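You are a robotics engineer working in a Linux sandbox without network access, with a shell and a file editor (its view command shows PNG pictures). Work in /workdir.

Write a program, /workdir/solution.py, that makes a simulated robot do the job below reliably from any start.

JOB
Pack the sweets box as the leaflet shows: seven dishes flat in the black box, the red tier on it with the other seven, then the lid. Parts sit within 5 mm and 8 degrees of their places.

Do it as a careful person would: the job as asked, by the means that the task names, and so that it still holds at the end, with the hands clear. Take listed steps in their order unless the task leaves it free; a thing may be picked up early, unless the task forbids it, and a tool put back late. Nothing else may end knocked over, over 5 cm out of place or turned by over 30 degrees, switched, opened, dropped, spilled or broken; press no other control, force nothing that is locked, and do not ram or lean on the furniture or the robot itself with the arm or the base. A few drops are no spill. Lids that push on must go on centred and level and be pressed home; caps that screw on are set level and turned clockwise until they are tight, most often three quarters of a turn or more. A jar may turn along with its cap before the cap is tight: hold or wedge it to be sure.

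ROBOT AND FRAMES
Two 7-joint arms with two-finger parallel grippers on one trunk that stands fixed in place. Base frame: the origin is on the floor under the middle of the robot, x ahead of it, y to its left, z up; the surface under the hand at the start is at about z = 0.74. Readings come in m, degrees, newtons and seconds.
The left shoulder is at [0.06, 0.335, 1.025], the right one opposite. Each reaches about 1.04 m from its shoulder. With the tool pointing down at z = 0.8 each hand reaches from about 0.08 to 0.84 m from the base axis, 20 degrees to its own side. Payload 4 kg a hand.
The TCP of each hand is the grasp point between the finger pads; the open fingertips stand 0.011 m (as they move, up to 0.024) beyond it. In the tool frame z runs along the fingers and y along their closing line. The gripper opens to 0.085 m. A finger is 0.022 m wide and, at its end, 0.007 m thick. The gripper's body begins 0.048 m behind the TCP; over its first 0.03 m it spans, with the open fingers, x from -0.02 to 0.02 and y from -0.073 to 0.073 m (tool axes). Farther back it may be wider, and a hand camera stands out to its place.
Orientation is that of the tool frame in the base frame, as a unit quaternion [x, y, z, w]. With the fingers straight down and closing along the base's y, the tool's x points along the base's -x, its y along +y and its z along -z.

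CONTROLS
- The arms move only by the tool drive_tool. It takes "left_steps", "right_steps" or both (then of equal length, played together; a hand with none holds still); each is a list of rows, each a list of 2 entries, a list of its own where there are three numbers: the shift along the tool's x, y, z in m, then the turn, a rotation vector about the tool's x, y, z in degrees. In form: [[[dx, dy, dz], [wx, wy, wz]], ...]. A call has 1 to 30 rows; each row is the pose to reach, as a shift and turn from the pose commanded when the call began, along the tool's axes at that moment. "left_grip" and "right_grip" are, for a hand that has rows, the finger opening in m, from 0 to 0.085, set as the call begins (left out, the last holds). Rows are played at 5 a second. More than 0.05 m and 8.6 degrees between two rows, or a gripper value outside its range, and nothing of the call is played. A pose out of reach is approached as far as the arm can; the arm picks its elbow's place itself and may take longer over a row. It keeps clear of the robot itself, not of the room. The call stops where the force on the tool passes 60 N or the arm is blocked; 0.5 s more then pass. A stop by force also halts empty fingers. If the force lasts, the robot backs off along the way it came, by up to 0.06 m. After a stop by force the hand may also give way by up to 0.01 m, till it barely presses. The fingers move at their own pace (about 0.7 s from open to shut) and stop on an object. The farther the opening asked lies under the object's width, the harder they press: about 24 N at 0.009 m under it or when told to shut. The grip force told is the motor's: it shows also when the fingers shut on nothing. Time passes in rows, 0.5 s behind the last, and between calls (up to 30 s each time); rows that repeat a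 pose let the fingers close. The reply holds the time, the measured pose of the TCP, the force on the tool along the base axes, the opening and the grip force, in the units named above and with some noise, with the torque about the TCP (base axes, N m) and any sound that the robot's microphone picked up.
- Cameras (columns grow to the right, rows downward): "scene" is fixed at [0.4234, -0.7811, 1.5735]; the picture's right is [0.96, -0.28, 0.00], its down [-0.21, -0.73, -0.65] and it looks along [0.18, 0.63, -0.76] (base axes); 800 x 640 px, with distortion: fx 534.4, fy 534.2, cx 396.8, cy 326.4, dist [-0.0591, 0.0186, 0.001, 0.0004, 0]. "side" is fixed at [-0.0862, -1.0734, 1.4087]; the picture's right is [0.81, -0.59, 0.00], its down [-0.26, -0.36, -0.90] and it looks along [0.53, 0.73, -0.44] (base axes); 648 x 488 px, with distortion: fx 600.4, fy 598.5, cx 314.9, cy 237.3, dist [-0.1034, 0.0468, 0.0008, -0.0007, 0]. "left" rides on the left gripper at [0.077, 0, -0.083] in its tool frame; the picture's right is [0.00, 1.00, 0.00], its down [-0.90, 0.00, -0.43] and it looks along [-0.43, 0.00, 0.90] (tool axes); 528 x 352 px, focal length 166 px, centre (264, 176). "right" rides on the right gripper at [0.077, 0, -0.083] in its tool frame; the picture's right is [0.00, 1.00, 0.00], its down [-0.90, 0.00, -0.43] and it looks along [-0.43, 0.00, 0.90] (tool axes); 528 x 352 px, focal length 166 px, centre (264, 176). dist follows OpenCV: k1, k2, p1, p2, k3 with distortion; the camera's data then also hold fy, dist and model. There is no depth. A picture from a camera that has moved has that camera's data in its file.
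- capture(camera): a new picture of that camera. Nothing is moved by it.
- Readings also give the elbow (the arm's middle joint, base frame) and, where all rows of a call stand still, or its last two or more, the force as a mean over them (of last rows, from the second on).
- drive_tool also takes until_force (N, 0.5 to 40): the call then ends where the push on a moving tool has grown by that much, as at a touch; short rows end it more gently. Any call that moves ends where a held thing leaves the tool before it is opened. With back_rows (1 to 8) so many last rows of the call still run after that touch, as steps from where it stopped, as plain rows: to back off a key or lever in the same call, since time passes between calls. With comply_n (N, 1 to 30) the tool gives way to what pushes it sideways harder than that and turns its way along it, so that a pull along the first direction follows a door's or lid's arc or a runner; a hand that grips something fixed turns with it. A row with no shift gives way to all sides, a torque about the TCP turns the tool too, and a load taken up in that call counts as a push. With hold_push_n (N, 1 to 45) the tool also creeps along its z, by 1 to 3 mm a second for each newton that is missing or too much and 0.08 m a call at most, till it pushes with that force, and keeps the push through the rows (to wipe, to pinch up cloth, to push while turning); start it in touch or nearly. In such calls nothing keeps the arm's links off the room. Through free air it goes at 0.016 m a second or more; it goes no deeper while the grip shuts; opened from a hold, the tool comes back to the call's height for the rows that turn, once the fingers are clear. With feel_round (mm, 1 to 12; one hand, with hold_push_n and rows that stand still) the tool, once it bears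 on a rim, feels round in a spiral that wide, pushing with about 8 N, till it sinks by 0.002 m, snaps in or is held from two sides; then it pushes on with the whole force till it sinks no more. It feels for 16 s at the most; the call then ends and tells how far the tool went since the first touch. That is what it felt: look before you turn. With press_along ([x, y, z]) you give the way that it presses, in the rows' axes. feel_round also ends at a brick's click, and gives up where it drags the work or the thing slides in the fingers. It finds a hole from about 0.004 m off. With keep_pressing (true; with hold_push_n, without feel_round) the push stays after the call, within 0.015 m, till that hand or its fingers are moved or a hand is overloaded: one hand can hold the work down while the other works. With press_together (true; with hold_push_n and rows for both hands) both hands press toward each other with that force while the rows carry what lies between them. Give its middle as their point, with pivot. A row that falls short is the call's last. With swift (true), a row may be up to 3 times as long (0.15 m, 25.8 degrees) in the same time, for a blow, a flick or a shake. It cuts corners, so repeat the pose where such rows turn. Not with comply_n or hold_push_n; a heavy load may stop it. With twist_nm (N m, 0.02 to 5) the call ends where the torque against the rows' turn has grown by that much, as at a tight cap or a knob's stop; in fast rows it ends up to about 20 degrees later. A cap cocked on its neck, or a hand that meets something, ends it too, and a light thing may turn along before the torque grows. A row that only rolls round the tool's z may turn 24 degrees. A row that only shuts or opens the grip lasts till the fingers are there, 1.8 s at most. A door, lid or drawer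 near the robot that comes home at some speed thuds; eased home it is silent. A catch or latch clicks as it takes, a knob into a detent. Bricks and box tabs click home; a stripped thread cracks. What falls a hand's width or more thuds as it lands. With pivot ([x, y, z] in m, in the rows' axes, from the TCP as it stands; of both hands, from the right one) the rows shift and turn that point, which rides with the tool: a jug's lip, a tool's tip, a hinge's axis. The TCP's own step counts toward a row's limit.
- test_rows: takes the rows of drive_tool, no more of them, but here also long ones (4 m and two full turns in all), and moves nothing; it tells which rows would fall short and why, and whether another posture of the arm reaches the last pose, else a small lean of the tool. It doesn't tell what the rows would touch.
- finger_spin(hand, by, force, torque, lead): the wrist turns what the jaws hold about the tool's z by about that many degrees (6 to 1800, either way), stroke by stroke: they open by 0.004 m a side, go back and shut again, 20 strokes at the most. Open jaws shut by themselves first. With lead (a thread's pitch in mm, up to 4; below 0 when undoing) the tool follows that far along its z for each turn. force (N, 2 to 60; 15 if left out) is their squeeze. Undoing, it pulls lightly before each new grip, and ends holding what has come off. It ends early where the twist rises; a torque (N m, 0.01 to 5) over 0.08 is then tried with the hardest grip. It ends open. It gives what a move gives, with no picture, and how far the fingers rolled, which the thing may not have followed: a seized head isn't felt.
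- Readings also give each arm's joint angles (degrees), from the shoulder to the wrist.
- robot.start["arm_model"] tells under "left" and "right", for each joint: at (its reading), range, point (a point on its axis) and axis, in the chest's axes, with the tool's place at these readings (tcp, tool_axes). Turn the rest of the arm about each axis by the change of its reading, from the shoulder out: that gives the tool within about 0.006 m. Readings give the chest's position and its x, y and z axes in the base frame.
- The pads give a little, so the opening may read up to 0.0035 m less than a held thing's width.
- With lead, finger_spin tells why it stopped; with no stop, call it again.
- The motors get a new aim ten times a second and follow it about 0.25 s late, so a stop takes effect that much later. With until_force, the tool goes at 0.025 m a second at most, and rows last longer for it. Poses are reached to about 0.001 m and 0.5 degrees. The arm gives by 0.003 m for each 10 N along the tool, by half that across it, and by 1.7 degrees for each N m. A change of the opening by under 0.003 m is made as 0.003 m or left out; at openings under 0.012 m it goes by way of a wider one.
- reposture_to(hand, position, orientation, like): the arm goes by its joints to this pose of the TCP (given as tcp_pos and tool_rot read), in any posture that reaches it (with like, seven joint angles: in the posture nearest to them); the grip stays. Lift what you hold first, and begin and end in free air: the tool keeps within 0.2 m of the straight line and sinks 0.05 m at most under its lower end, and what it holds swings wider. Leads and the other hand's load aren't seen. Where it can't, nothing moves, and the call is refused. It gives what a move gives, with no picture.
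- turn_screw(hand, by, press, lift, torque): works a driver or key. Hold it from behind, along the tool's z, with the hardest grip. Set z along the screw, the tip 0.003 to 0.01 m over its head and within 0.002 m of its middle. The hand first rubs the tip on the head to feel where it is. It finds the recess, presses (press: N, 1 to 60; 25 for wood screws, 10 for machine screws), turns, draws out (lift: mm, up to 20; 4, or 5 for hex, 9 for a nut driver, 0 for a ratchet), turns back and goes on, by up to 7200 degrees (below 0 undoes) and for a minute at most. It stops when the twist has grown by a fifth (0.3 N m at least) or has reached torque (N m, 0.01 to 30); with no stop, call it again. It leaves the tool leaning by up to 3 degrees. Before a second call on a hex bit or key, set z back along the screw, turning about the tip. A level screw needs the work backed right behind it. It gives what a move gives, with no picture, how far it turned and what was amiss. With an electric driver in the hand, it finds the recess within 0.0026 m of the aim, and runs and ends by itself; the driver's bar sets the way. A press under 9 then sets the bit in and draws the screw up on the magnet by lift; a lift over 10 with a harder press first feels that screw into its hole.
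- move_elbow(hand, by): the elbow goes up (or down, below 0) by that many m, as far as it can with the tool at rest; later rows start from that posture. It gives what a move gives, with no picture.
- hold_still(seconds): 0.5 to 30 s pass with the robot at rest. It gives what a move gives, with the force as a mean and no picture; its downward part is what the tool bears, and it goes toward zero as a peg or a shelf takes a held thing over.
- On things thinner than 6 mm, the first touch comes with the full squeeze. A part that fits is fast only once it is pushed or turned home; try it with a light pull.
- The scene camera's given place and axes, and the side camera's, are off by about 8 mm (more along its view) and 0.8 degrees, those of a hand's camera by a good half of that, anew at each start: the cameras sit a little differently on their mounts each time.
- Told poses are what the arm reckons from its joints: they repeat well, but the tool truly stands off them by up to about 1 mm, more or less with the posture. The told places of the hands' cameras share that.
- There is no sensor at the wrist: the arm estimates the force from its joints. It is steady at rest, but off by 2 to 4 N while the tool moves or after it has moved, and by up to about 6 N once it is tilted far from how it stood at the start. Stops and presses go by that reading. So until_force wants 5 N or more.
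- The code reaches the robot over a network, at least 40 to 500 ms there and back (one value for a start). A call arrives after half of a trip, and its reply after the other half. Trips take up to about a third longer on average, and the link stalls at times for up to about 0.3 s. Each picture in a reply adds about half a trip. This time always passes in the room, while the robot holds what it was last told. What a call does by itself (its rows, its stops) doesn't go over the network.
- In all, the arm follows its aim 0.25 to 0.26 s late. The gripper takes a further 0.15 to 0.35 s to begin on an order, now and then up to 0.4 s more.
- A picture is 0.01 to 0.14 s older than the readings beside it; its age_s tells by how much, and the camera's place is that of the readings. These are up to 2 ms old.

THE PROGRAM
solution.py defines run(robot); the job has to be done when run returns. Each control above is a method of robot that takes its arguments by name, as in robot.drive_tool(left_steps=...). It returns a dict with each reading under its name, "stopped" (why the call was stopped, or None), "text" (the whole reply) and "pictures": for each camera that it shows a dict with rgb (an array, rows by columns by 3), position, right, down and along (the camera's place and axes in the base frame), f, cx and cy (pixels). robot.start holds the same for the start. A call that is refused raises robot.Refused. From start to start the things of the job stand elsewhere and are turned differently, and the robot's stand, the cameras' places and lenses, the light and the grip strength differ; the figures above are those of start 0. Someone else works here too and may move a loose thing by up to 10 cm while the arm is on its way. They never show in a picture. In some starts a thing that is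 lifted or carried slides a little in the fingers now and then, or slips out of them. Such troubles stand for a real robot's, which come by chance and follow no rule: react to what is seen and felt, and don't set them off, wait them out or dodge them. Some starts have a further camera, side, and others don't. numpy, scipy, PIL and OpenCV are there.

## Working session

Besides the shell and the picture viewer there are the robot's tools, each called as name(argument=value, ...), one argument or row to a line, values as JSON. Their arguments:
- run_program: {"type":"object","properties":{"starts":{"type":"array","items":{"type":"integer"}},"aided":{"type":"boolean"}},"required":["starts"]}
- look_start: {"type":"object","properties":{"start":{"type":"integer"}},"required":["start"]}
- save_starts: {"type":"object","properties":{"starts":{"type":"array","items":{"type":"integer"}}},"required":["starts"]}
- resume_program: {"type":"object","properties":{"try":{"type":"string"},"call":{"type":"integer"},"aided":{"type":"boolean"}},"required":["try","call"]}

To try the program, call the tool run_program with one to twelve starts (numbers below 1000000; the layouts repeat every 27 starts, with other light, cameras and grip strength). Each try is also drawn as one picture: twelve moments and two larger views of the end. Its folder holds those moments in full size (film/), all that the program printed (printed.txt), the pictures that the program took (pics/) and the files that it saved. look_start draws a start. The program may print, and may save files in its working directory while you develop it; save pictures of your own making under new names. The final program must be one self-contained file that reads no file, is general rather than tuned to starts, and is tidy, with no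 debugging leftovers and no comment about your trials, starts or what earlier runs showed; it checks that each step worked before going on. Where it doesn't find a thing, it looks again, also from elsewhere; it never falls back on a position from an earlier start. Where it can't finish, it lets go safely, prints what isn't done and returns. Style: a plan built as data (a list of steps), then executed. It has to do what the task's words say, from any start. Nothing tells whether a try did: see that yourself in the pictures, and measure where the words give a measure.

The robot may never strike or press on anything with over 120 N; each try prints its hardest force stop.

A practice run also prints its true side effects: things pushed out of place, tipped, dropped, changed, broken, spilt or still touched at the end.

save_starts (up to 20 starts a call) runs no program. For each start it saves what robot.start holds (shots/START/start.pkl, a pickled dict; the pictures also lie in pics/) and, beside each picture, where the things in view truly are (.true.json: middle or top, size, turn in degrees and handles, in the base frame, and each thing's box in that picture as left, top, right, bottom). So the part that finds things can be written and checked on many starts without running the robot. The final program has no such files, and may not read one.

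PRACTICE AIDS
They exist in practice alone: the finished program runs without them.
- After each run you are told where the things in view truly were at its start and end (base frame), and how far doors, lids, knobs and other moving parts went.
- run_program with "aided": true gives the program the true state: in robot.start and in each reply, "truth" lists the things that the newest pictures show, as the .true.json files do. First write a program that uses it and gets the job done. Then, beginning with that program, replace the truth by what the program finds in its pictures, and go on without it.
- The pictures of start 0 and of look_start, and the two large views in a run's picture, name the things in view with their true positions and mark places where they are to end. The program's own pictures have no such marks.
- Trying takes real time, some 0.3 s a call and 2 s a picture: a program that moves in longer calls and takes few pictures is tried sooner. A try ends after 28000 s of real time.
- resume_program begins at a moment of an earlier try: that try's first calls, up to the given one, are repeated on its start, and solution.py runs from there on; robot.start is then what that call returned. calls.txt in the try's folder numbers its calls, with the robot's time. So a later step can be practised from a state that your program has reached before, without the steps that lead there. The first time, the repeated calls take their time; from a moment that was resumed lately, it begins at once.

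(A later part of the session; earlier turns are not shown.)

```bash
cd /workdir; cat dev/p2z_fallen.py dev/p3_arm.py dev/p4_scene.py
```

```text
# ---------------------------------------------------------------- seeing a part that lies anyhow

class Outlines:
    """How well the outline of a part would meet the edges in one picture, for any number of poses at once."""

    def __init__(self, view, shape, around):
        self.plane, self.shape = Overhead(view, around, 0.2, around[2]), shape
        self.eye, self.z = view.pose[:3, 3], around[2]
        self.responses, self.blur, self.softened = self.plane.borders(shape.name), None, None

    def maps(self, blur):
        """The edge maps with each edge spread over so many cells; patterns, with edges every way, count less."""
        if blur != self.blur:
            disc = cv2.getStructuringElement(cv2.MORPH_ELLIPSE, (2 * int(blur) + 1,) * 2)
            maps = np.array([cv2.GaussianBlur(cv2.dilate(response, disc), (0, 0), 0.3 + 0.5 * blur)
                             for response in self.responses], np.float32)
            self.blur, self.softened = blur, maps * (1 - 0.15 * min(blur, 5) * np.sqrt(maps).mean(0) ** 2)
        return self.softened

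    def wires(self, poses):
        """The edges that show against their background: the pose's number and both ends, the part on their left."""
        wires, body = self.shape.wires, self.shape.solids[0]
        eyes = np.einsum("nji,nj->ni", poses[:, :3, :3], self.eye - poses[:, :3, 3]).astype(np.float32)
        left, right = (eyes @ wires[:, k].T > np.sum(wires[:, k] * wires[:, 0], 1) for k in (2, 3))
        which, wire = np.nonzero(left != right)
        ends, eyes = wires[wire, :2], eyes[which]
        ends[right[which, wire]] = ends[right[which, wire], ::-1]
        middles = (ends[:, 0] + ends[:, 1]) / 2
        behind = np.flatnonzero((middles[:, 2] > self.shape.top + 0.001) & (eyes[:, 2] < self.shape.top))
        rays = eyes[behind] - middles[behind]
        crossings = middles[behind] + rays * (self.shape.top - middles[behind, 2:]) / rays[:, 2:]
        shown = np.delete(np.arange(len(which)), behind[body.plan_depth(crossings) > 0])
        placed = poses[:, :3].astype(np.float32)[which[shown]]
        return which[shown], ends[shown] @ placed[:, :, :3].transpose(0, 2, 1) + placed[:, None, :, 3]

    def rate(self, poses, blur):
        """For each pose, the length of its outline that meets edges and the length that is in view."""
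        maps, (which, ends) = self.maps(blur), self.wires(poses)
        rays = ends - np.float32(self.eye)
        cells = (rays[..., :2] * (np.float32((self.z - self.eye[2]) / Overhead.CELL) / np.minimum(rays[..., 2:], -0.02))
                 + np.float32((self.eye[:2] - self.plane.corner) / Overhead.CELL + Overhead.MARGIN + 0.5))
        along = cells[:, 1] - cells[:, 0]
        turns = np.rint(np.arctan2(-along[:, 0], along[:, 1]) * Overhead.TURNS / (2 * np.pi)).astype(int)
        shares = np.linspace(0.12, 0.88, 3 if blur > 1 else 8, dtype=np.float32)[:, None, None]
        rows, columns = np.clip(cells[:, 0] + shares * along, 0, maps.shape[1] - 1).astype(int).transpose(2, 0, 1)
        lengths = np.linalg.norm(np.cross(unit(rays[:, 0]), rays[:, 1]), axis=1)
        return np.array([np.bincount(which, lengths * values.mean(0), len(poses))
                         for values in (maps[turns, rows, columns], self.plane.shown[rows, columns])])


class Relief:
    """The heights of the table and of the solids on it, round a point."""
    CELL, CELLS = 0.002, 420

    def __init__(self, solids, around):
        self.corner = around[:2] - self.CELL * self.CELLS / 2
        self.heights = np.full((self.CELLS, self.CELLS), TABLE, np.float32)
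        for corners in sorted((apply(pose, solid.corners) for pose, solid in solids), key=lambda points: points[:, 2].max()):
            cells = np.int32((corners[:, :2] - self.corner) / self.CELL)
            cv2.fillConvexPoly(self.heights, cv2.convexHull(cells), float(corners[:, 2].max()))

    def at(self, x, y):
        columns, rows = (np.clip((along - start) / self.CELL, 0, self.CELLS - 1).astype(int)
                         for along, start in zip((x, y), self.corner))
        return self.heights[rows, columns]


def leaders(merits, spots, count):
    """The numbers of the best trials, with a share for each patch of the table that looks promising."""
    order = np.argsort(-merits)[:10 * count]
    patches, ranks = np.floor(spots[order] / 0.04) @ [1, 1000], np.zeros(len(order))
    for patch in np.unique(patches):
        ranks[patches == patch] = np.arange(np.sum(patches == patch))
    return order[np.argsort(-merits[order] / (1 + 6 * ranks / count))[:count]]


def in_batches(function):
    """Make a function of long arrays work through them piece by piece, to spare memory."""
    def batched(*arrays, **options):
        return np.concatenate([function(*(array[first:first + 2000] for array in arrays), **options)
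                               for first in range(0, len(arrays[0]), 2000)])
    return batched


def locate(views, shape, others, around, within):
    """The pose, however tilted, at which a part's outline fits the pictures best, and the share that meets edges.

    Poses are drawn all over the area, resting on what is there. The best of them, and the same ones turned
    over, are then improved in ever finer random steps.
    """
    rng, sights = np.random.default_rng(1), [Outlines(view, shape, around) for view in views]
    middle, ground = UP * shape.top / 2, Relief(others, around)
    skin = np.float32(np.vstack([solid.skin(0.03) for solid in shape.solids]) - middle).T

    def posed(centres, rots):
        poses = np.tile(np.eye(4), (len(rots), 1, 1))
        poses[:, :3, :3], poses[:, :3, 3] = rots, centres - rots @ middle
        return poses

    @in_batches
    def merits(centres, rots, blur):
        met, length = sum(sight.rate(posed(centres, rots), blur) for sight in sights)
        return met * (met / (length + 0.05)) ** 1.7 * (centres[:, 2] > ground.at(*centres.T[:2]) + 0.008)

    @in_batches
    def rested(spots, rots):
        x, y, z = (np.float32(rots) @ skin).transpose(1, 0, 2)
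        return np.column_stack([spots, np.sort(ground.at(x + spots[:, :1], y + spots[:, 1:]) - z)[:, -2]])

    def drawn(spots):
        tilts = rng.uniform(0, np.pi if shape.dish else 1.0, len(spots))
        rots = Rotation.from_euler("zxz", np.insert(rng.uniform(0, 2 * np.pi, (len(spots), 2)), 1, tilts, 1)).as_matrix()
        return rested(spots, rots), rots

    def improved(centres, rots, steps, blur, keep):
        centres = (centres[:, None] + steps[..., :3]).reshape(-1, 3)
        rots = np.repeat(rots, steps.shape[1], 0) @ Rotation.from_rotvec(steps[..., 3:].reshape(-1, 3)).as_matrix()
        centres[:, 2] = np.maximum(centres[:, 2], TABLE - 0.001 - (rots[:, 2] @ skin).min(1))
        table = merits(centres, rots, blur=blur).reshape(len(steps), -1)
        lines = np.argsort(-table.max(1))[:keep]
        best = lines * steps.shape[1] + table.argmax(1)[lines]
        return centres[best], rots[best]

    spots = around[:2] + rng.uniform(-within, within, (80000, 2))
    for blur, keep in ((6, 3000), (4, 1500), (3, 700)):
        centres, rots = drawn(spots)
        best = leaders(merits(centres, rots, blur=blur), spots, keep)
        spots = centres[rng.choice(best, len(spots)), :2] + rng.normal(0, 0.0015 * blur, spots.shape)
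    centres, rots = centres[best], rots[best]
    for number, size in enumerate(np.geomspace(0.005, 0.0003, 28)):
        steps = rng.normal(0, size, (len(rots), 30, 6)) * np.linspace(0, 1.3, 30)[:, None]
        steps[..., 3:] /= 0.6 * shape.radius
        centres, rots = improved(centres, rots, steps, round(size / 0.002), max(30, int(0.8 * len(rots))))
        if shape.dish and number in (5, 11):
            flips = np.tile(np.pad(circle(np.pi, 120)[:60], ((0, 0), (3, 1))), (len(rots), 1, 1))
            centres, rots = map(np.concatenate, zip((centres, rots), improved(centres, rots, flips, 1, None)))
    poses = posed(centres[:1], rots[:1])
    met, length = sum(sight.rate(poses, 0) for sight in sights)[:, 0]
    return poses[0], met / (length + 0.05)


# ---------------------------------------------------------------- the arms

FLIP = frame([0, 0, 0], np.diag([1.0, -1, -1]))
LONGEST_REACH, WIDEST_ROLL, WIDEST_LEAN = 0.722, 142, 42
PARKING, ELBOW_UP = (0.32, 0.52, 1.05, 0, 0), [-35, 2, 0, 104, 0, 75, 0]


class Trouble(Exception):
    """Something did not go as planned; the step looks again and starts over."""


@contextlib.contextmanager
def attempt(what):
    """Report a trouble that comes up within, and go on."""
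    try:
        yield
    except Trouble as trouble:
        print(f"{what}: {trouble}")


def aimed(position, yaw, tilt):
    """A tool pose: the camera's side has this heading, and the fingers lean that way by the tilt."""
    return frame(position, rot_z(yaw) @ turn([0, -np.radians(tilt), 0])) @ FLIP


def glide(start, goal, spin, shares):
    """Poses between two upright ones, turning about the vertical by the amount nearest to the spin."""
    leans = [rotvec(pose[:3, :3] @ rot_z(-yaw_of(pose))) for pose in (start, goal)]
    spin += wrap(yaw_of(goal) - yaw_of(start) - spin)
    return [frame(start[:3, 3] + share * (goal - start)[:3, 3],
                  turn(leans[0] + share * (leans[1] - leans[0])) @ rot_z(yaw_of(start) + share * spin))
            for share in shares]


class Arm:
    """One arm with its gripper and camera."""

    def __init__(self, robot, name):
        self.robot, self.name, self.mount, self.view = robot, name, Mount(), None
        model = robot.start["arm_model"][name]
        joints = np.array(model["point"])[[1, 3, 5]]
        self.shoulder = robot.start["chest position"] + joints[0] @ np.array(robot.start["chest axes"])
        self.upper, self.fore, self.hand = np.linalg.norm(np.diff([*joints, model["tcp"]], axis=0), axis=1)
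        self.side = np.sign(self.shoulder[1])
        self.roll_sign = -np.sign(np.dot(model["axis"][6], model["tool_axes"][2]))
        self.read(robot.start)
        self.aim, self.missed, self.stuck = self.pose, [], False

    def call(self, control, **arguments):
        try:
            return getattr(self.robot, control)(**arguments)
        except self.robot.Refused as refusal:
            raise Trouble(f"{control} was refused: {refusal}") from refusal

    def read(self, reply):
        rot = Rotation.from_quat(reply[f"{self.name}_tool_rot"]).as_matrix()
        self.pose = frame(reply[f"{self.name}_tcp_pos"], rot)
        self.width = reply[f"{self.name}_width"]
        self.joints = reply[f"{self.name}_joint angles"]
        return reply["stopped"]

    @property
    def awry(self):
        """Whether the arm has left the posture that the planning counts on."""
        return self.stuck or self.joints[5] < 0 or abs(self.joints[4]) > 100

    def look(self):
        picture = self.call("capture", camera=self.name)["pictures"][self.name]
        self.view = View(picture, self.mount, self.pose, self.width)
        return self.view

    def wrist(self, tools):
        """The wrist's place from the shoulder, the arm's heading, and the hand's roll against that heading."""
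        wrist = tools[..., :3, 3] - self.hand * tools[..., :3, 2] - self.shoulder
        bearing = np.degrees(np.arctan2(wrist[..., 1], wrist[..., 0]))
        return wrist, bearing, wrap(yaw_of(tools @ FLIP) - bearing)

    def strain(self, tools):
        """How awkward each tool pose is for this arm with its elbow up; infinite where it is out of reach."""
        wrist, bearing, roll = self.wrist(tools)
        length, level = np.linalg.norm(wrist, axis=-1), np.linalg.norm(wrist[..., :2], axis=-1)
        droop = np.arccos(np.clip((length ** 2 + self.fore ** 2 - self.upper ** 2) / (2 * length * self.fore), -1, 1))
        pitch = np.arctan2(wrist[..., 2], level) - droop
        along = np.sum(wrist[..., :2] * tools[..., :2, 2], -1) / level
        bend = np.degrees(np.arccos(np.clip(np.cos(pitch) * along + np.sin(pitch) * tools[..., 2, 2], -1, 1)))
        able = ((length < LONGEST_REACH) & (level > 0.27) & (np.abs(roll) < WIDEST_ROLL) & (bend > 25) & (bend < 107)
                & (self.side * bearing > -62) & (tools[..., 2, 2] < -np.cos(np.radians(WIDEST_LEAN))))
        for missed in self.missed:
            able &= np.linalg.norm((tools - missed) * [1, 1, 1, 8], axis=(-2, -1)) > 0.25
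        strain = (np.maximum(length - 0.66, 0) / 0.045) ** 2 + (roll / 130) ** 4 + (np.maximum(45 - bend, 0) / 15) ** 2
        return np.where(able, strain, np.inf)

    def station(self, x, y, z, roll, tilt):
        """A tool pose on this arm's own side, its heading counted from the arm's."""
        position = np.array([x, self.side * y, z])
        return aimed(position, heading(position - self.shoulder) + self.side * roll, tilt)

    def play(self, poses, **options):
        """Drive through the poses; returns why the arm stopped, if it did.

        Rows count from the pose last commanded. The aim keeps track of it and is drawn toward the readings.
        """
        for first in range(0, len(poses), 30):
            steps = [inverse(self.aim) @ pose for pose in poses[first:first + 30]]
            rows = [[step[:3, 3].tolist(), np.degrees(rotvec(step[:3, :3])).tolist()] for step in steps]
            stopped = self.read(self.call("drive_tool", **{f"{self.name}_steps": rows}, **options))
            if stopped:
                self.aim = self.pose
                return stopped
            self.aim = self.aim @ frame(rows[-1][0], turn(np.radians(rows[-1][1])))
        self.aim = nudged(self.aim, 0.25 * difference(self.pose, self.aim))
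        return None

    def route(self, goal, grasp, pace):
        """Tool poses to the goal that keep a thing held with this grasp level and the wrist within its range."""
        _, bearing, roll = self.wrist(np.array([self.aim, goal]))
        told = self.roll_sign * self.joints[6]
        spin = bearing[1] + roll[1] - bearing[0] - (told + wrap(roll[0] - told))
        lean = np.degrees(np.linalg.norm(goal[:3, 2] - self.aim[:3, 2]))
        rows = max(np.linalg.norm((goal - self.aim)[:3, 3]) / pace, np.hypot(spin, lean) / 7.5)
        shares = np.linspace(0, 1, int(1.3 * rows) + 3)[1:]
        shares -= 0.3 * np.sin(2 * np.pi * shares) / (2 * np.pi)
        back = inverse(grasp)
        return [pose @ grasp for pose in glide(self.aim @ back, goal @ back, spin, shares)]

    def go(self, goal, grasp=FLIP, pace=0.042, opening=None):
        """Move through free air."""
        options = {} if opening is None else {f"{self.name}_grip": opening}
        stopped = self.play([*self.route(goal, grasp, pace), goal], **options)
        if stopped:
            raise Trouble(f"the {self.name} arm was {stopped}")
        short = difference(goal, self.pose)
        if np.linalg.norm(short[:3]) > 0.008 or np.linalg.norm(short[3:]) > 0.08:
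            self.missed += [] if self.awry else [goal]
            self.stuck = True
            raise Trouble(f"the {self.name} arm fell short")
< truncated lines 280-306 >
...ition=goal[:3, 3].tolist(),
                orientation=Rotation.from_matrix(goal[:3, :3]).as_quat().tolist(), like=ELBOW_UP))
            self.aim = self.pose if stopped else goal
        except Trouble:
            self.go(goal)


# ---------------------------------------------------------------- finding the parts

@dataclass
class Sighting:
    part: Part
    fit: Fit
    view: View

    @property
    def merit(self):
        return self.fit.weight - 0.5 * self.fit.count


def sightings(view, shapes, base, around, within, others=()):
    """Everything in one picture that looks like one of these shapes standing at the base height."""
    found, overhead = [], functools.lru_cache(1)(lambda z: Overhead(view, around, within, z))
    for shape in shapes:
        for pose in propose(overhead, shape, base, 4):
            part = Part(shape, pose)
            search([view], part, obstacles(others), 0.003, 4)
            prior = RESTING if view.mount.known else spread(50, 5, 0.5, 50)
            fit = adjust([view], {part: (part.pose, prior)}, [part, *others], widths=(2, 1))[part]
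            if fit.share > 0.48 and fit.count >= 0.2 * len(shape.points):
                found.append(Sighting(part, fit, view))
    return found


def alike(first, second, distance, angle):
    """Whether two parts are of one kind and stand at about the same place."""
    return (first.shape is second.shape and np.linalg.norm((first.pose - second.pose)[:3, 3]) < distance
            and abs(wrap(yaw_of(first.pose) - yaw_of(second.pose), first.shape.period)) < angle)


def rough_in(mount, seen):
    """Set the camera's mount so that sightings of the same part agree, and put them on the table accordingly."""
    pixels = [one.view.project(apply(one.part.pose, UP * one.part.shape.top))[0] for one in seen]
    pairs = np.array([(a, b) for a, b in itertools.combinations(range(len(seen)), 2)
                      if seen[a].view is not seen[b].view and alike(seen[a].part, seen[b].part, 0.04, 4)], int)

    def places(step):
        mount.pose = nudged(np.eye(4), MOUNT_SPREAD @ step)
        return np.array([one.view.hit(pixel, TABLE + one.part.shape.top)[:2] for one, pixel in zip(seen, pixels)])

    def misses(step):
        return np.r_[np.diff(places(step)[pairs], axis=1).ravel() / 0.002, step]

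    step = np.zeros(6)
    for loss in ("soft_l1", "cauchy") if len(pairs) else ():
        step = least_squares(misses, step, loss=loss).x
    for one, place in zip(seen, places(step)):
        one.part.pose = flat(*place, TABLE, yaw_of(one.part.pose))


def overlap(first, second):
    """How deep two parts would stand in one another."""
    depths = [0]
    for one, other in ((first, second), (second, first)):
        pose = inverse(one.pose) @ other.pose
        depths += [solid.plan_depth(apply(pose, other.shape.points)).max() for solid in one.shape.solids
                   if min(solid.high, pose[2, 3] + other.shape.top) - max(solid.low, pose[2, 3]) > 0.004]
    return max(depths)


def in_the_way(part, other):
    """Whether a part keeps the other from coming straight down to its pose."""
    corners = part.corners()
    return corners[:, 2].max() > other.pose[2, 3] + 0.002 and gap(footprint(corners), footprint(other.corners())) < -0.002


def has_room(part, others):
    return all(overlap(part, other) < 0.006 and not alike(part, other, 0.02, 360) for other in others)


def weigh(views, seen, others):
    """Fit each distinct sighting to all the pictures."""
    weighed = []
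    for one in sorted(seen, key=lambda one: -one.merit):
        if has_room(one.part, others) and not any(alike(one.part, done.part, 0.006, 5) for done in weighed):
            part = Part(one.part.shape, one.part.pose)
            search(views, part, obstacles(others), 0.003, 3)
            fit = adjust(views, {part: (part.pose, RESTING)}, [part, *others])[part]
            weighed.append(Sighting(part, fit, one.view))
    return weighed


def choose(seen, wanted, others, least=0.56):
    """Give the wanted parts the poses of the best sightings that leave room for one another and for the others."""
    chosen = []
    for one in sorted(seen, key=lambda one: -one.merit * (1 if one.part.shape.dish else 2)):
        part = next((part for part in wanted if part.shape is one.part.shape and part.pose is None), None)
        taken = [other for other in (*wanted, *others) if other.pose is not None]
        if part and one.fit.share > least and has_room(one.part, taken):
            part.pose = one.part.pose
            chosen.append(part)
    return chosen


def calibrate(mount, views):
    """Work out how the camera sits from pictures all round the parts; returns the parts that they show.

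    The plainest sightings give a first mount, with which the other parts are then sought.
    """
    parts, found = all_parts(), []
    for first in (True, False):
        shapes = [shape for shape in SHAPES.values() if any(part.shape is shape and part.pose is None for part in parts)]
        seen = [one for view in views for one in sightings(view, shapes, TABLE, view.middle, 0.24, found)]
        if first:
            seen = [one for one in seen if one.fit.share > 0.73 and one.fit.count > 0.35 * len(one.part.shape.points)]
            rough_in(mount, seen)
            mount.known = True
        found += choose(weigh(views, seen, found), parts, [], 0.45 if first else 0.56)
        priors = {part: (flat(*part.pose[:2, 3], TABLE, yaw_of(part.pose)), RESTING) for part in found}
        fits = adjust(views, priors, found, [mount], (3, 2, 1.2, 0.8) if first else (1.2, 0.8))
        for part in found:
            part.pose = part.pose if fits[part].share > 0.56 else None
        found = [part for part in found if part.pose is not None]
    return [Sighting(part, fits[part], None) for part in found]


FALLEN = 20
KNOB_PLAY = [([1.5, 0.5, 0.4], [0.3, 0.4, 4]), ([3, 0.6, 3], [1.2, 4, 4])]
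WALL_PLAY = [([1.5, 0.5, 0.4], [2, 0.4, 0.3]), ([3, 0.6, 3], [2.5, 4, 0.5])]


class Scene:
    """Where all the parts are, kept up to date from each new picture."""

    def __init__(self):
        self.parts = all_parts()
        self.box, self.tier, self.lid = self.parts[:3]
        self.held = None

    def known(self, but=None):
        return [part for part in self.parts if part.pose is not None and part is not but]

    def covered(self, part):
        """Whether a part belongs to a tray that has been closed, or on which a cover may have fallen."""
        tray = part.tray if part.shape.dish else part
        return tray is not None and any(cover.tray is tray or cover.astray for cover in (self.tier, self.lid))

    def rest(self, part):
        """The level pose in which the part would rest where it is: on the table, in a tray or on one."""
        z = TABLE
        for tray in (self.box, self.tier):
            if tray.pose is not None and tray is not part and tray is not self.held and part is not self.box:
                local = apply(inverse(tray.pose), part.pose[:3, 3])
                if np.abs(local[:2]).max() < BOX_HALF - BOX_WALL and local[2] > -0.005:
                    above = BOX_FLOOR - BOX_HEIGHT if part.shape.dish else -FOOT
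                    z = max(z, self.rest(tray)[2, 3] + tray.shape.top + above)
        return flat(*part.pose[:2, 3], z, yaw_of(part.pose))

    def resting(self, part):
        """Whether all corners of the part are down on what bears it."""
        heights = apply(part.pose, at_height(part.shape.outline, 0))[:, 2] - self.rest(part)[2, 3]
        return heights.max() < (0.005 if part.shape.dish else 0.0035)

    def bring_along(self, part, before):
        """Move the rest of a stack the way that one of its trays has moved."""
        def root(one):
            return root(one.tray) if one.tray else one

        if not part.shape.dish:
            for other in self.known(part):
                if root(other) is root(part):
                    other.pose = slide(before, part.pose) @ other.pose

    def track(self, view, part):
        """Measure a standing part anew; returns the fit if the picture shows the part.

        The part counts as moved only where another pose fits it, and the dishes in it, clearly better than the old one.
        """
        before, level = part.pose, self.resting(part)
        expected, height, lean = (self.rest(part), 0.6, 0.2) if level else (before, 3, 3)
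        part.pose = expected
        prior = spread(1.2, height, lean, np.degrees(0.0012 / part.shape.radius))
        trials = [(adjust([view], {part: (expected, prior)}, self.parts)[part], part.pose)]
        if trials[0][0].share < 0.85:
            part.pose = expected
            search([view], part, obstacles(self.parts, part), 0.008, 5)
            trials.append((adjust([view], {part: (expected, spread(4, height, lean, 4))}, self.parts)[part], part.pose))
        if max(fit.share for fit, _ in trials) < 0.62 and level and not (part.shape.dish and part.tray):
            trials += self.moved(view, part, expected)

        def credit(trial):
            load = [Part(dish.shape, slide(before, trial[1]) @ dish.pose) for dish in self.known() if dish.tray is part]
            others = [Part(part.shape, trial[1]), *load, *filter(None, [self.held])]
            weights = [Evidence(view, dish, obstacles(others, dish), 4).match(1.5)[1] for dish in load]
            share = (trial[0].weight + sum(map(np.sum, weights))) / max(trial[0].count + sum(map(len, weights)), 25)
            return share - 0.12 * ramp(np.linalg.norm((trial[1] - expected)[:3, 3]), 0.002, 0.004)

        fit, part.pose = max([trials[0], *(trial for trial in trials if trial[0].sharp)], key=credit)
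        if fit.share < 0.45:
            part.pose = before
            return None
        self.bring_along(part, before)
        return fit

    def moved(self, view, part, expected):
        """Fits and poses of free places near the expected one where the picture shows a part of this kind."""
        others = [other for other in self.known(part) if not self.covered(other) and other.tray is not part]
        seen = sightings(view, [part.shape], expected[2, 3], expected[:3, 3], 0.125, others)
        return [(one.fit, nearest(part.turns(one.part.pose), expected)) for one in seen
                if one.fit.share > 0.6 and one.merit > 8 and has_room(one.part, others)]

    def observe(self, view, but=None):
        """Measure all standing parts that the picture shows well; returns their fits."""
        fits = {}
        for part in self.known(self.held or but):
            near = np.linalg.norm((part.pose - view.pose)[:2, 3]) < 0.1 + part.shape.radius
            if near and tilt_of(part.pose) < FALLEN and not self.covered(part):
                if len(Evidence(view, part, obstacles(self.parts, part), 1).index) > max(30, 0.15 * len(part.shape.points)):
                    fits[part] = self.track(view, part)
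        return {part: fit for part, fit in fits.items() if fit}

    def gauge(self, views, part, expected, likely, possible):
        """Measure a part that is likely to be near the expected pose but may be farther off; returns the fit.

        A held part may well have slid down, but hardly up.
        """
        trials = []
        for prior, credit in ((likely, 1.1), (possible, 1.0)):
            part.pose = expected
            explore(views, part, obstacles(self.parts, part), expected, prior)
            fit = adjust(views, {part: (expected, prior)}, self.parts)[part]
            doubt = 0.15 * (part is self.held) * ramp((part.pose - expected)[2, 3], 0.0007, 0.002)
            trials.append((credit * fit.share - doubt, fit, part.pose))
        print('      gauge', *['%.2f %d %s' % (f.share, f.count, show(p, expected)) for _, f, p in trials])  # DBG
        _, fit, part.pose = max(trials, key=lambda trial: trial[0])
        if fit.share < 0.42:
            part.pose = expected
            return None
        return fit

    def gauge_held(self, view):
        """Measure how the held part sits between the pads, which let it slide and turn only in some ways."""
        part, up = self.held, self.held.pose[:3, 2]
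        along = unit(np.cross(view.tool[:3, 1], up))
        pads = frame(apply(view.tool, 0.015 * UP), np.column_stack([along, np.cross(up, along), up]))
        priors = [spread_about(pads, part.pose[:3, 3], *play) for play in (WALL_PLAY if part.name in PLACES else KNOB_PLAY)]
        self.gauge([view], part, part.pose, *priors)

    def recover(self, view):
        """Seek the lost parts in a picture: standing on the table or in an open tray."""
        self.observe(view)
        lost = [part for part in self.parts if part.pose is None]
        seen = sightings(view, {part.shape for part in lost}, TABLE, view.middle, 0.24, self.known())
        for tray in (self.box, self.tier):
            if tray.pose is not None and not self.covered(tray):
                floor = self.rest(tray)[2, 3] + tray.shape.top + BOX_FLOOR - BOX_HEIGHT
                seen += sightings(view, {part.shape for part in lost if part.shape.dish}, floor, tray.pose[:3, 3],
                                  BOX_HALF, self.known())
        for part in choose([one for one in seen if one.merit > 12], lost, self.known()):
            self.take_back(part)

    def take_back(self, part):
        """Count a part that has been found again as turned least against how it stood before."""
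        if part.last is not None:
            part.pose = nearest(part.turns(part.pose), part.last)
            self.bring_along(part, part.last)

    def settle(self, views, part, around):
        """Measure a part that lies anyhow near a point; it is lost if the pictures do not show it there."""
        guesses, trials = [] if part.pose is None else [part.pose], [(0, None)]
        part.lose()
        pose, share = locate(views, part.shape, obstacles(self.parts), around, 0.04)
        print('   settle', part.name, 'tilt %.0f share %.2f' % (tilt_of(pose), share), np.round(Part(part.shape, pose).middle, 3))  # DBG
        if share > (0.42 if part.name == "white" else 0.48):
            guesses.append(pose)
            trials += [(share, pose)] if part.shape.dish and tilt_of(pose) >= 45 else []
        for part.pose in (guess for guess in guesses if tilt_of(guess) < 45):
            fit = adjust(views, {part: (part.pose, spread(3, 3, 4, 3))}, self.parts, widths=(2.5, 1.5, 0.8))[part]
            if fit.share > 0.5 and not any(alike(part, other, 0.02, 360) for other in self.known(part)):
                trials.append((fit.share, part.pose))
            print('   settle refined tilt %.1f share %.2f' % (tilt_of(part.pose), fit.share), np.round(part.middle, 3))  # DBG
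        part.pose = max(trials, key=lambda trial: trial[0])[1]
        if part.pose is not None:
            self.take_back(part)


def nearest(poses, reference):
    """The pose that is turned least against the reference."""
    return min(poses, key=lambda pose: abs(wrap(yaw_of(pose) - yaw_of(reference))))
```

```bash
cd /workdir; cat dev/p5_moves.py dev/p5z_rescue.py
```

```text
# ---------------------------------------------------------------- choosing a grasp

TILTS = (-10, 0, 8, 15, 21, 27, 33)
FINGER_HALF, LEAST_ROOM = 0.011, 0.0025


@functools.cache
def grasps(shape, tilts=TILTS):
    """Tool poses in the part's frame that hold it by its knob or by the middle of a wall, and a cost for each."""
    poses, costs = [], []
    for tilt in tilts:
        lean = np.radians(tilt)
        if shape.name in PLACES:
            ahead, height = 0.013 * np.tan(lean), shape.top - 0.026
            spots = [(rot_z(wall) @ [BOX_HALF - BOX_WALL / 2, 0, 0], wall + way)
                     for wall in range(0, 360, 90) for way in (90, -90)]
        else:
            ahead = 0.008 * np.sin(lean)
            height = shape.top + (0.004 if shape.name == "lid" or abs(tilt) > 35 else 0.002) + FINGER_HALF * abs(np.sin(lean))
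            spots = [(np.zeros(3), yaw) for yaw in np.arange(0, 360, 7.5)]
        for spot, yaw in spots:
            tip = aimed(spot + rot_z(yaw) @ [ahead, 0, height], yaw, tilt)
            poses.append(tip @ frame([0, 0, -fingertip(shape.handle)]))
            costs.append((tilt / 20) ** 2 + (tilt < 0))
    return np.array(poses), np.array(costs)


@functools.cache
def hand_points(opening):
    solids = [*gripper_solids(opening), (np.eye(4), CAMERA_BODY), (np.eye(4), WRIST_BODY)]
    return np.vstack([apply(pose, solid.skin(0.005)) for pose, solid in solids]).astype(np.float32)


def room(tools, opening, solids):
    """For each tool pose, how much room the open hand has from the table and from the solids that reach up to it."""
    points = hand_points(opening)
    heights = tools[:, 2, :3].astype(np.float32) @ points.T + tools[:, 2, 3:].astype(np.float32)
    least = np.minimum(heights.min(1).astype(float) - TABLE + 0.003, 0.012)
    solids = [(pose, solid, apply(pose, solid.corners)) for pose, solid in solids]
    solids = [(pose, solid, corners) for pose, solid, corners in solids if corners[:, 2].max() > heights.min() - 0.0005
              and np.linalg.norm(pose[:2, 3] - tools[:, :2, 3], axis=1).min() < 0.27]
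    if solids:
        which, point = np.nonzero(heights < max(corners[:, 2].max() for _, _, corners in solids) + 0.01)
        low = np.einsum("nij,nj->in", tools[which, :3, :3], points[point]) + tools[which, :3, 3].T
        for pose, solid, corners in solids:
            near = np.flatnonzero(np.all((low > corners.min(0)[:, None] - 0.012) & (low < corners.max(0)[:, None] + 0.012), 0))
            np.minimum.at(least, which[near], -solid.depth(apply(inverse(pose), low[:, near].T)))
    return least


def tightness(gaps):
    """The cost of having only so much room."""
    return np.where(gaps > LEAST_ROOM, (np.maximum(0.011 - gaps, 0) / 0.0035) ** 2, np.inf)


def crowding(part, pose, others):
    """For each grasp, the cost of how near the hand comes to the other parts while the part is at this pose."""
    return tightness(room(pose @ grasps(part.shape)[0], part.shape.opening, obstacles(others, part)))


def skyline(parts, but=None):
    """The height of the tallest part."""
    return max([TABLE + FOOT + BOX_HEIGHT] + [apply(pose, solid.corners)[:, 2].max() for pose, solid in obstacles(parts, but)])


def carrying_height(parts, part):
    """The height at which a part passes over all others, even if it slides down in the fingers."""
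    return skyline(parts, part) + (0.012 if part.shape.dish else 0.022)


def aloft(shape, pose, z):
    """The pose raised till the part is above this height, with room to swing level."""
    return lifted(pose, z - 1.4 * (shape.outline @ pose[2, :2]).min())


def effort(arm, shape, holds, source, target, z):
    """For each grasp, the arm's strain in carrying a part from the source to the target at this height."""
    first, last = aloft(shape, source, z), aloft(shape, target, z)
    tools = np.array([first, last, source, target])[:, None] @ holds
    _, bearings, rolls = arm.wrist(tools)
    spins = bearings[1] + rolls[1] - bearings[0] - rolls[0]
    spins = np.round(spins + wrap(yaw_of(target) - yaw_of(source) - spins))
    ends, worst = arm.strain(tools), np.zeros(len(holds))
    for spin in np.unique(spins):
        between = np.array(glide(first, last, spin, np.linspace(0, 1, 9)[1:-1]))
        worst[spins == spin] = arm.strain(between[:, None] @ holds[spins == spin]).max(0)
    return 0.6 * ends[::2].max(0) + ends[1::2].max(0) + 0.2 * worst + np.abs(spins) / 380


@dataclass
class Move:
    """One pick and place; a move that is not final only brings the part to a handier spot on the table."""
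    cost: float
    arm: Arm
    part: Part
    grasp: np.ndarray
    target: np.ndarray
    final: bool = True
    vantages: list = field(default_factory=list)


def best_move(arms, part, source, targets, costs, z):
    """The cheapest way from the source to one of the targets, given each arm's cost and each grasp's at each target."""
    holds, leaning = grasps(part.shape)
    moves = []
    for arm, fee in arms.items():
        for target, cost in zip(targets, costs):
            total = fee + leaning + cost + effort(arm, part.shape, holds, source, target, z)
            moves.append(Move(total.min(), arm, part, holds[total.argmin()], target))
    return min(moves, key=lambda move: move.cost)


def free_poses(part, others, spots):
    """Upright poses on these spots of the table that keep the part well clear of the others."""
    taken = [footprint(other.corners()) for other in others if other is not part and other.pose is not None]
    for spot in spots:
        near = [polygon for polygon in taken if cv2.pointPolygonTest(polygon, tuple(spot), True) > -part.shape.radius - 0.012]
        for yaw in np.arange(0, part.shape.period - 1, 45):
            pose = flat(*spot, TABLE, yaw_of(part.pose) + yaw)
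            if all(gap(part.shape.outline @ pose[:2, :2].T + spot, polygon) > 0.012 for polygon in near):
                yield pose


def plan_landing(arm, part, grasp, parts, spots):
    """The handiest move to a free spot nearby with this grasp.

    Where the hand cannot lean far enough for the part to be level, the part lands on an edge, to tip onto its foot.
    """
    lean, widest = np.arcsin(grasp[2, 0]), np.radians(WIDEST_LEAN - 2)
    on_edge = frame([0, 0, 0], turn((np.clip(lean, -widest, widest) - lean) * grasp[:3, 1]))
    on_edge[2, 3] -= apply(on_edge, at_height(part.shape.outline, 0))[:, 2].min()
    spots, z = sorted(spots, key=lambda spot: np.linalg.norm(spot - part.pose[:2, 3])), carrying_height(parts, part)
    poses = [turned @ on_edge for pose in itertools.islice(free_poses(part, parts, spots), 60) for turned in part.turns(pose)]
    moves = [Move(effort(arm, part.shape, grasp[None], part.pose, pose, z)[0] + 8 * np.linalg.norm((pose - part.pose)[:2, 3]),
                  arm, part, grasp, pose, False) for pose in poses[:150]]
    for move in sorted(moves, key=lambda move: move.cost):
        if move.cost < np.inf and room((move.target @ grasp)[None], part.shape.opening, obstacles(parts, part))[0] > 0.01:
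            return move
    return None


def plan_move(arms, candidates, target, parts, spots):
    """How to bring one of the candidates to the target: straight there or, if that is awkward, by way of a spot."""
    targets = candidates[0].turns(target)
    moves = []
    for part in candidates:
        z = carrying_height(parts, part)
        at_source, at_targets = crowding(part, part.pose, parts), [crowding(part, pose, parts) for pose in targets]
        turning = [2 * (not part.shape.dish) * (abs(wrap(yaw_of(pose) - yaw_of(part.pose))) > 50) for pose in targets]
        direct = best_move(arms, part, part.pose, targets, [at_source + a + b for a, b in zip(at_targets, turning)], z)
        moves.append((direct, at_source, at_targets, z))
    best, at_source, at_targets, z = min(moves, key=lambda move: (move[0].cost, move[1].min()))
    if best.cost < 8:
        return best
    part, relays = best.part, []
    for pose in itertools.islice(free_poses(part, parts, spots), 120):
        onward = best_move(dict.fromkeys(arms, 0), part, pose, targets, at_targets, z).cost
        if onward < np.inf:
            relays.append((onward + best_move(arms, part, part.pose, [pose], [at_source], z).cost, len(relays), pose))
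    for least, _, pose in sorted(relays)[:12]:
        if least + 4 < best.cost:
            at_spot = crowding(part, pose, parts)
            move = best_move(arms, part, part.pose, [pose], [at_source + at_spot], z)
            move.final = False
            move.cost += 4 + best_move(dict.fromkeys(arms, 0), part, pose, targets, [at_spot + a for a in at_targets], z).cost
            best = min(best, move, key=lambda move: move.cost)
    return best


def table_spots(parts, centre):
    """Points of the table that lie among the parts, nearest to the centre first."""
    hull = footprint([part.middle for part in parts])
    grid = centre + 0.035 * np.array(list(itertools.product(range(-12, 13), repeat=2)))
    inside = [spot for spot in grid if cv2.pointPolygonTest(hull, tuple(spot), False) >= 0]
    return sorted(inside, key=lambda spot: np.linalg.norm(spot - centre))


# ---------------------------------------------------------------- standing a fallen part up

STEEP_TILTS, RUN_IN = (-74, -63, -52, -35, -15, 0, 15, 30, 42, 52, 63, 74), 0.04


def backed(tools):
    """The tool poses drawn back along the fingers."""
    return tools @ frame([0, 0, -RUN_IN])


def steep_grasps(arms, part, parts):
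    """The cost, arm and grasp of each way to take a fallen part by its handle, cheapest first."""
    holds, leaning = grasps(part.shape, STEEP_TILTS)
    tools, solids, options = part.pose @ holds, obstacles(parts, part), []
    for arm, fee in arms.items():
        costs = fee + 0.3 * leaning + (tools[:, 2, 1] / 0.25) ** 2 + arm.strain(tools) + arm.strain(backed(tools))
        able = costs < np.inf
        if able.any():
            gaps = np.minimum(*(room(poses, part.shape.opening, solids) for poses in (tools[able], backed(tools[able]))))
            options += [(cost, arm, hold) for cost, hold in zip(costs[able] + tightness(gaps), holds[able]) if cost < np.inf]
    return sorted(options, key=lambda option: option[0])


def plan_righting(arms, part, parts, spots):
    """A move that takes a fallen part by its handle and stands it on the table, if there is one."""
    moves = (plan_landing(arm, part, grasp, parts, spots) for _, arm, grasp in steep_grasps(arms, part, parts)[:25])
    return next(filter(None, moves), None)


@dataclass
class Push:
    """A stroke of the fingers against a dish, and the dish as it should lie afterwards."""
    cost: float
    tools: np.ndarray
    opening: float
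    after: Part
    arm: Arm = None


def pushes(cost, path, way, lean, depth, opening, after):
    """The pushes whose fingers' front edges pass along the path so far above their tips."""
    for side, bank in itertools.product((1, -1), (0, -26, 26)):
        tool = (frame([0, 0, 0], turn(np.radians(bank) * way)) @ aimed([0, 0, 0], heading(side * way), side * lean)
                @ frame([-side * FINGER_HALF, 0, depth - fingertip(opening)]))
        floor = TABLE + 0.005 - (hand_points(opening) @ tool[2, :3]).min()
        yield Push(cost + abs(bank) / 13, np.array([lifted(shifted(tool, point), floor) for point in path]), opening, after)


def rolls(part):
    """Pushes that lift the high edge of a fallen dish till it tips over its low edge, toward upright."""
    shape, tilt = part.shape, tilt_of(part.pose)
    corners, rim = apply(part.pose, shape.solids[0].corners), apply(part.pose, shape.points[shape.edges == OUTER])
    best_lean, depth = np.clip(tilt - 115, -25, 25), np.interp(tilt, [100, 135], [0.008, 0.016])
    for off in range(-180, 180, 30) if tilt > 168 else range(-30, 31, 15):
        way, axis = rot_z(heading(-part.pose[:2, 2]) + off).T[:2]
        pivot = corners[np.argmin(corners @ (UP - 0.15 * way))]
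        rates = rim @ (UP - way) - 0.25 * np.abs((rim - part.middle) @ axis)
        touch, lever = rim[rates > rates.max() - 0.003].mean(0), part.middle - pivot
        tipping = np.degrees(np.arctan2(-lever @ way, lever @ UP))
        angle = np.radians(tipping + 18)
        path = [touch - 0.014 * way] + [pivot + turn(share * angle * axis) @ (touch - pivot) + (0.002 + 0.008 * share) * way
                                        for share in np.linspace(0, 1, 5)]
        fall = np.radians(tilt - 90 * (tilt > 110))
        after = Part(shape, frame(pivot, turn(fall * axis)) @ shifted(part.pose, -pivot))
        for extra, share in ((0, 1), (2, 0.4), (2, 1.5)):
            cost = extra + (off / 15) ** 2 * (tilt <= 168) + 40 * (tilt < 110 and tipping > 40)
            yield from pushes(cost, path, way, share * best_lean, depth, 0.012 * (tilt > 110), after)


def shoves(part):
    """Pushes that slide a fallen dish along the table."""
    corners = part.corners()
    centre = np.r_[part.middle[:2], corners[:, 2].min() + 0.012]
    for yaw, far in itertools.product(range(0, 360, 20), (0.04, 0.08, 0.13)):
        way = rot_z(yaw)[:, 0]
        after = Part(part.shape, shifted(part.pose, far * way))
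        for extra, lean in ((0, 0), (1, 20), (2, -20), (4, -38)):
            rear = ((corners - centre) @ way + np.tan(np.radians(min(lean, 0))) * np.maximum(corners[:, 2] - centre[2], 0)).min()
            path = centre + np.outer(rear + np.linspace(-0.012, far + 0.01, 6), way)
            yield from pushes(4 + 20 * far + extra, path, way, lean, 0, 0.028, after)


def priced(options, arms, part, others, spots):
    """For each outcome the cheapest of the pushes that an arm can make; none drives the dish off the known table."""
    table, solids, low = footprint(spots), obstacles(others), part.corners()[:, 2].min()
    tall = [(footprint(points), 3 if other.shape.dish else 9) for other in others
            for points in (apply(other.pose, solid.corners) for solid in other.shape.solids)
            if points[:, 2].max() > low + 0.005 and np.linalg.norm(other.middle - part.middle) < 0.35]
    edge = min(cv2.pointPolygonTest(table, tuple(part.middle[:2]), True) - 0.005, -0.03)
    for after, group in itertools.groupby(options, lambda push: push.after):
        if cv2.pointPolygonTest(table, tuple(after.middle[:2]), True) < edge:
            continue
        swept, group, best = footprint([part.middle, *after.corners()]), list(group), None
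        bumps = sum(fee for polygon, fee in tall if gap(swept, polygon) < -0.002)
        tools = np.array([[*push.tools, lifted(push.tools[0], TABLE + 0.17)] for push in group])
        bids = [(push.cost + bumps + fee + strain, push, arm) for arm, fee in arms.items()
                for push, strain in zip(group, arm.strain(tools).max(1))]
        for cost, push, arm in sorted(bids, key=lambda bid: bid[0]):
            if cost < (best.cost if best else np.inf):
                cost += tightness(room(push.tools, push.opening, solids).min())
            if cost < (best.cost if best else np.inf):
                best = replace(push, cost=cost, arm=arm)
        if best:
            yield best


def plan_push(arms, part, parts, spots):
    """The best way to roll a fallen dish, or to shove it to where it can be taken or rolled, if there is one."""
    others = [other for other in parts if other is not part and other.pose is not None]

    def rolling(dish):
        return list(priced(rolls(dish), arms, dish, others, spots)) if tilt_of(dish.pose) >= FALLEN else []

    options = rolling(part)
    for push in sorted(priced(shoves(part), arms, part, others, spots), key=lambda push: push.cost):
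        if all(push.cost < option.cost for option in options):
            remote = min(abs(np.linalg.norm((push.after.middle - arm.shoulder)[:2]) - 0.55) for arm in arms)
            push.cost += min([roll.cost for roll in rolling(push.after)] + [15 + 100 * remote]
                             + [cost + 2 for cost, _, _ in steep_grasps(arms, push.after, others)[:1]])
            options.append(push)
    return min(options, key=lambda push: push.cost, default=None)
```

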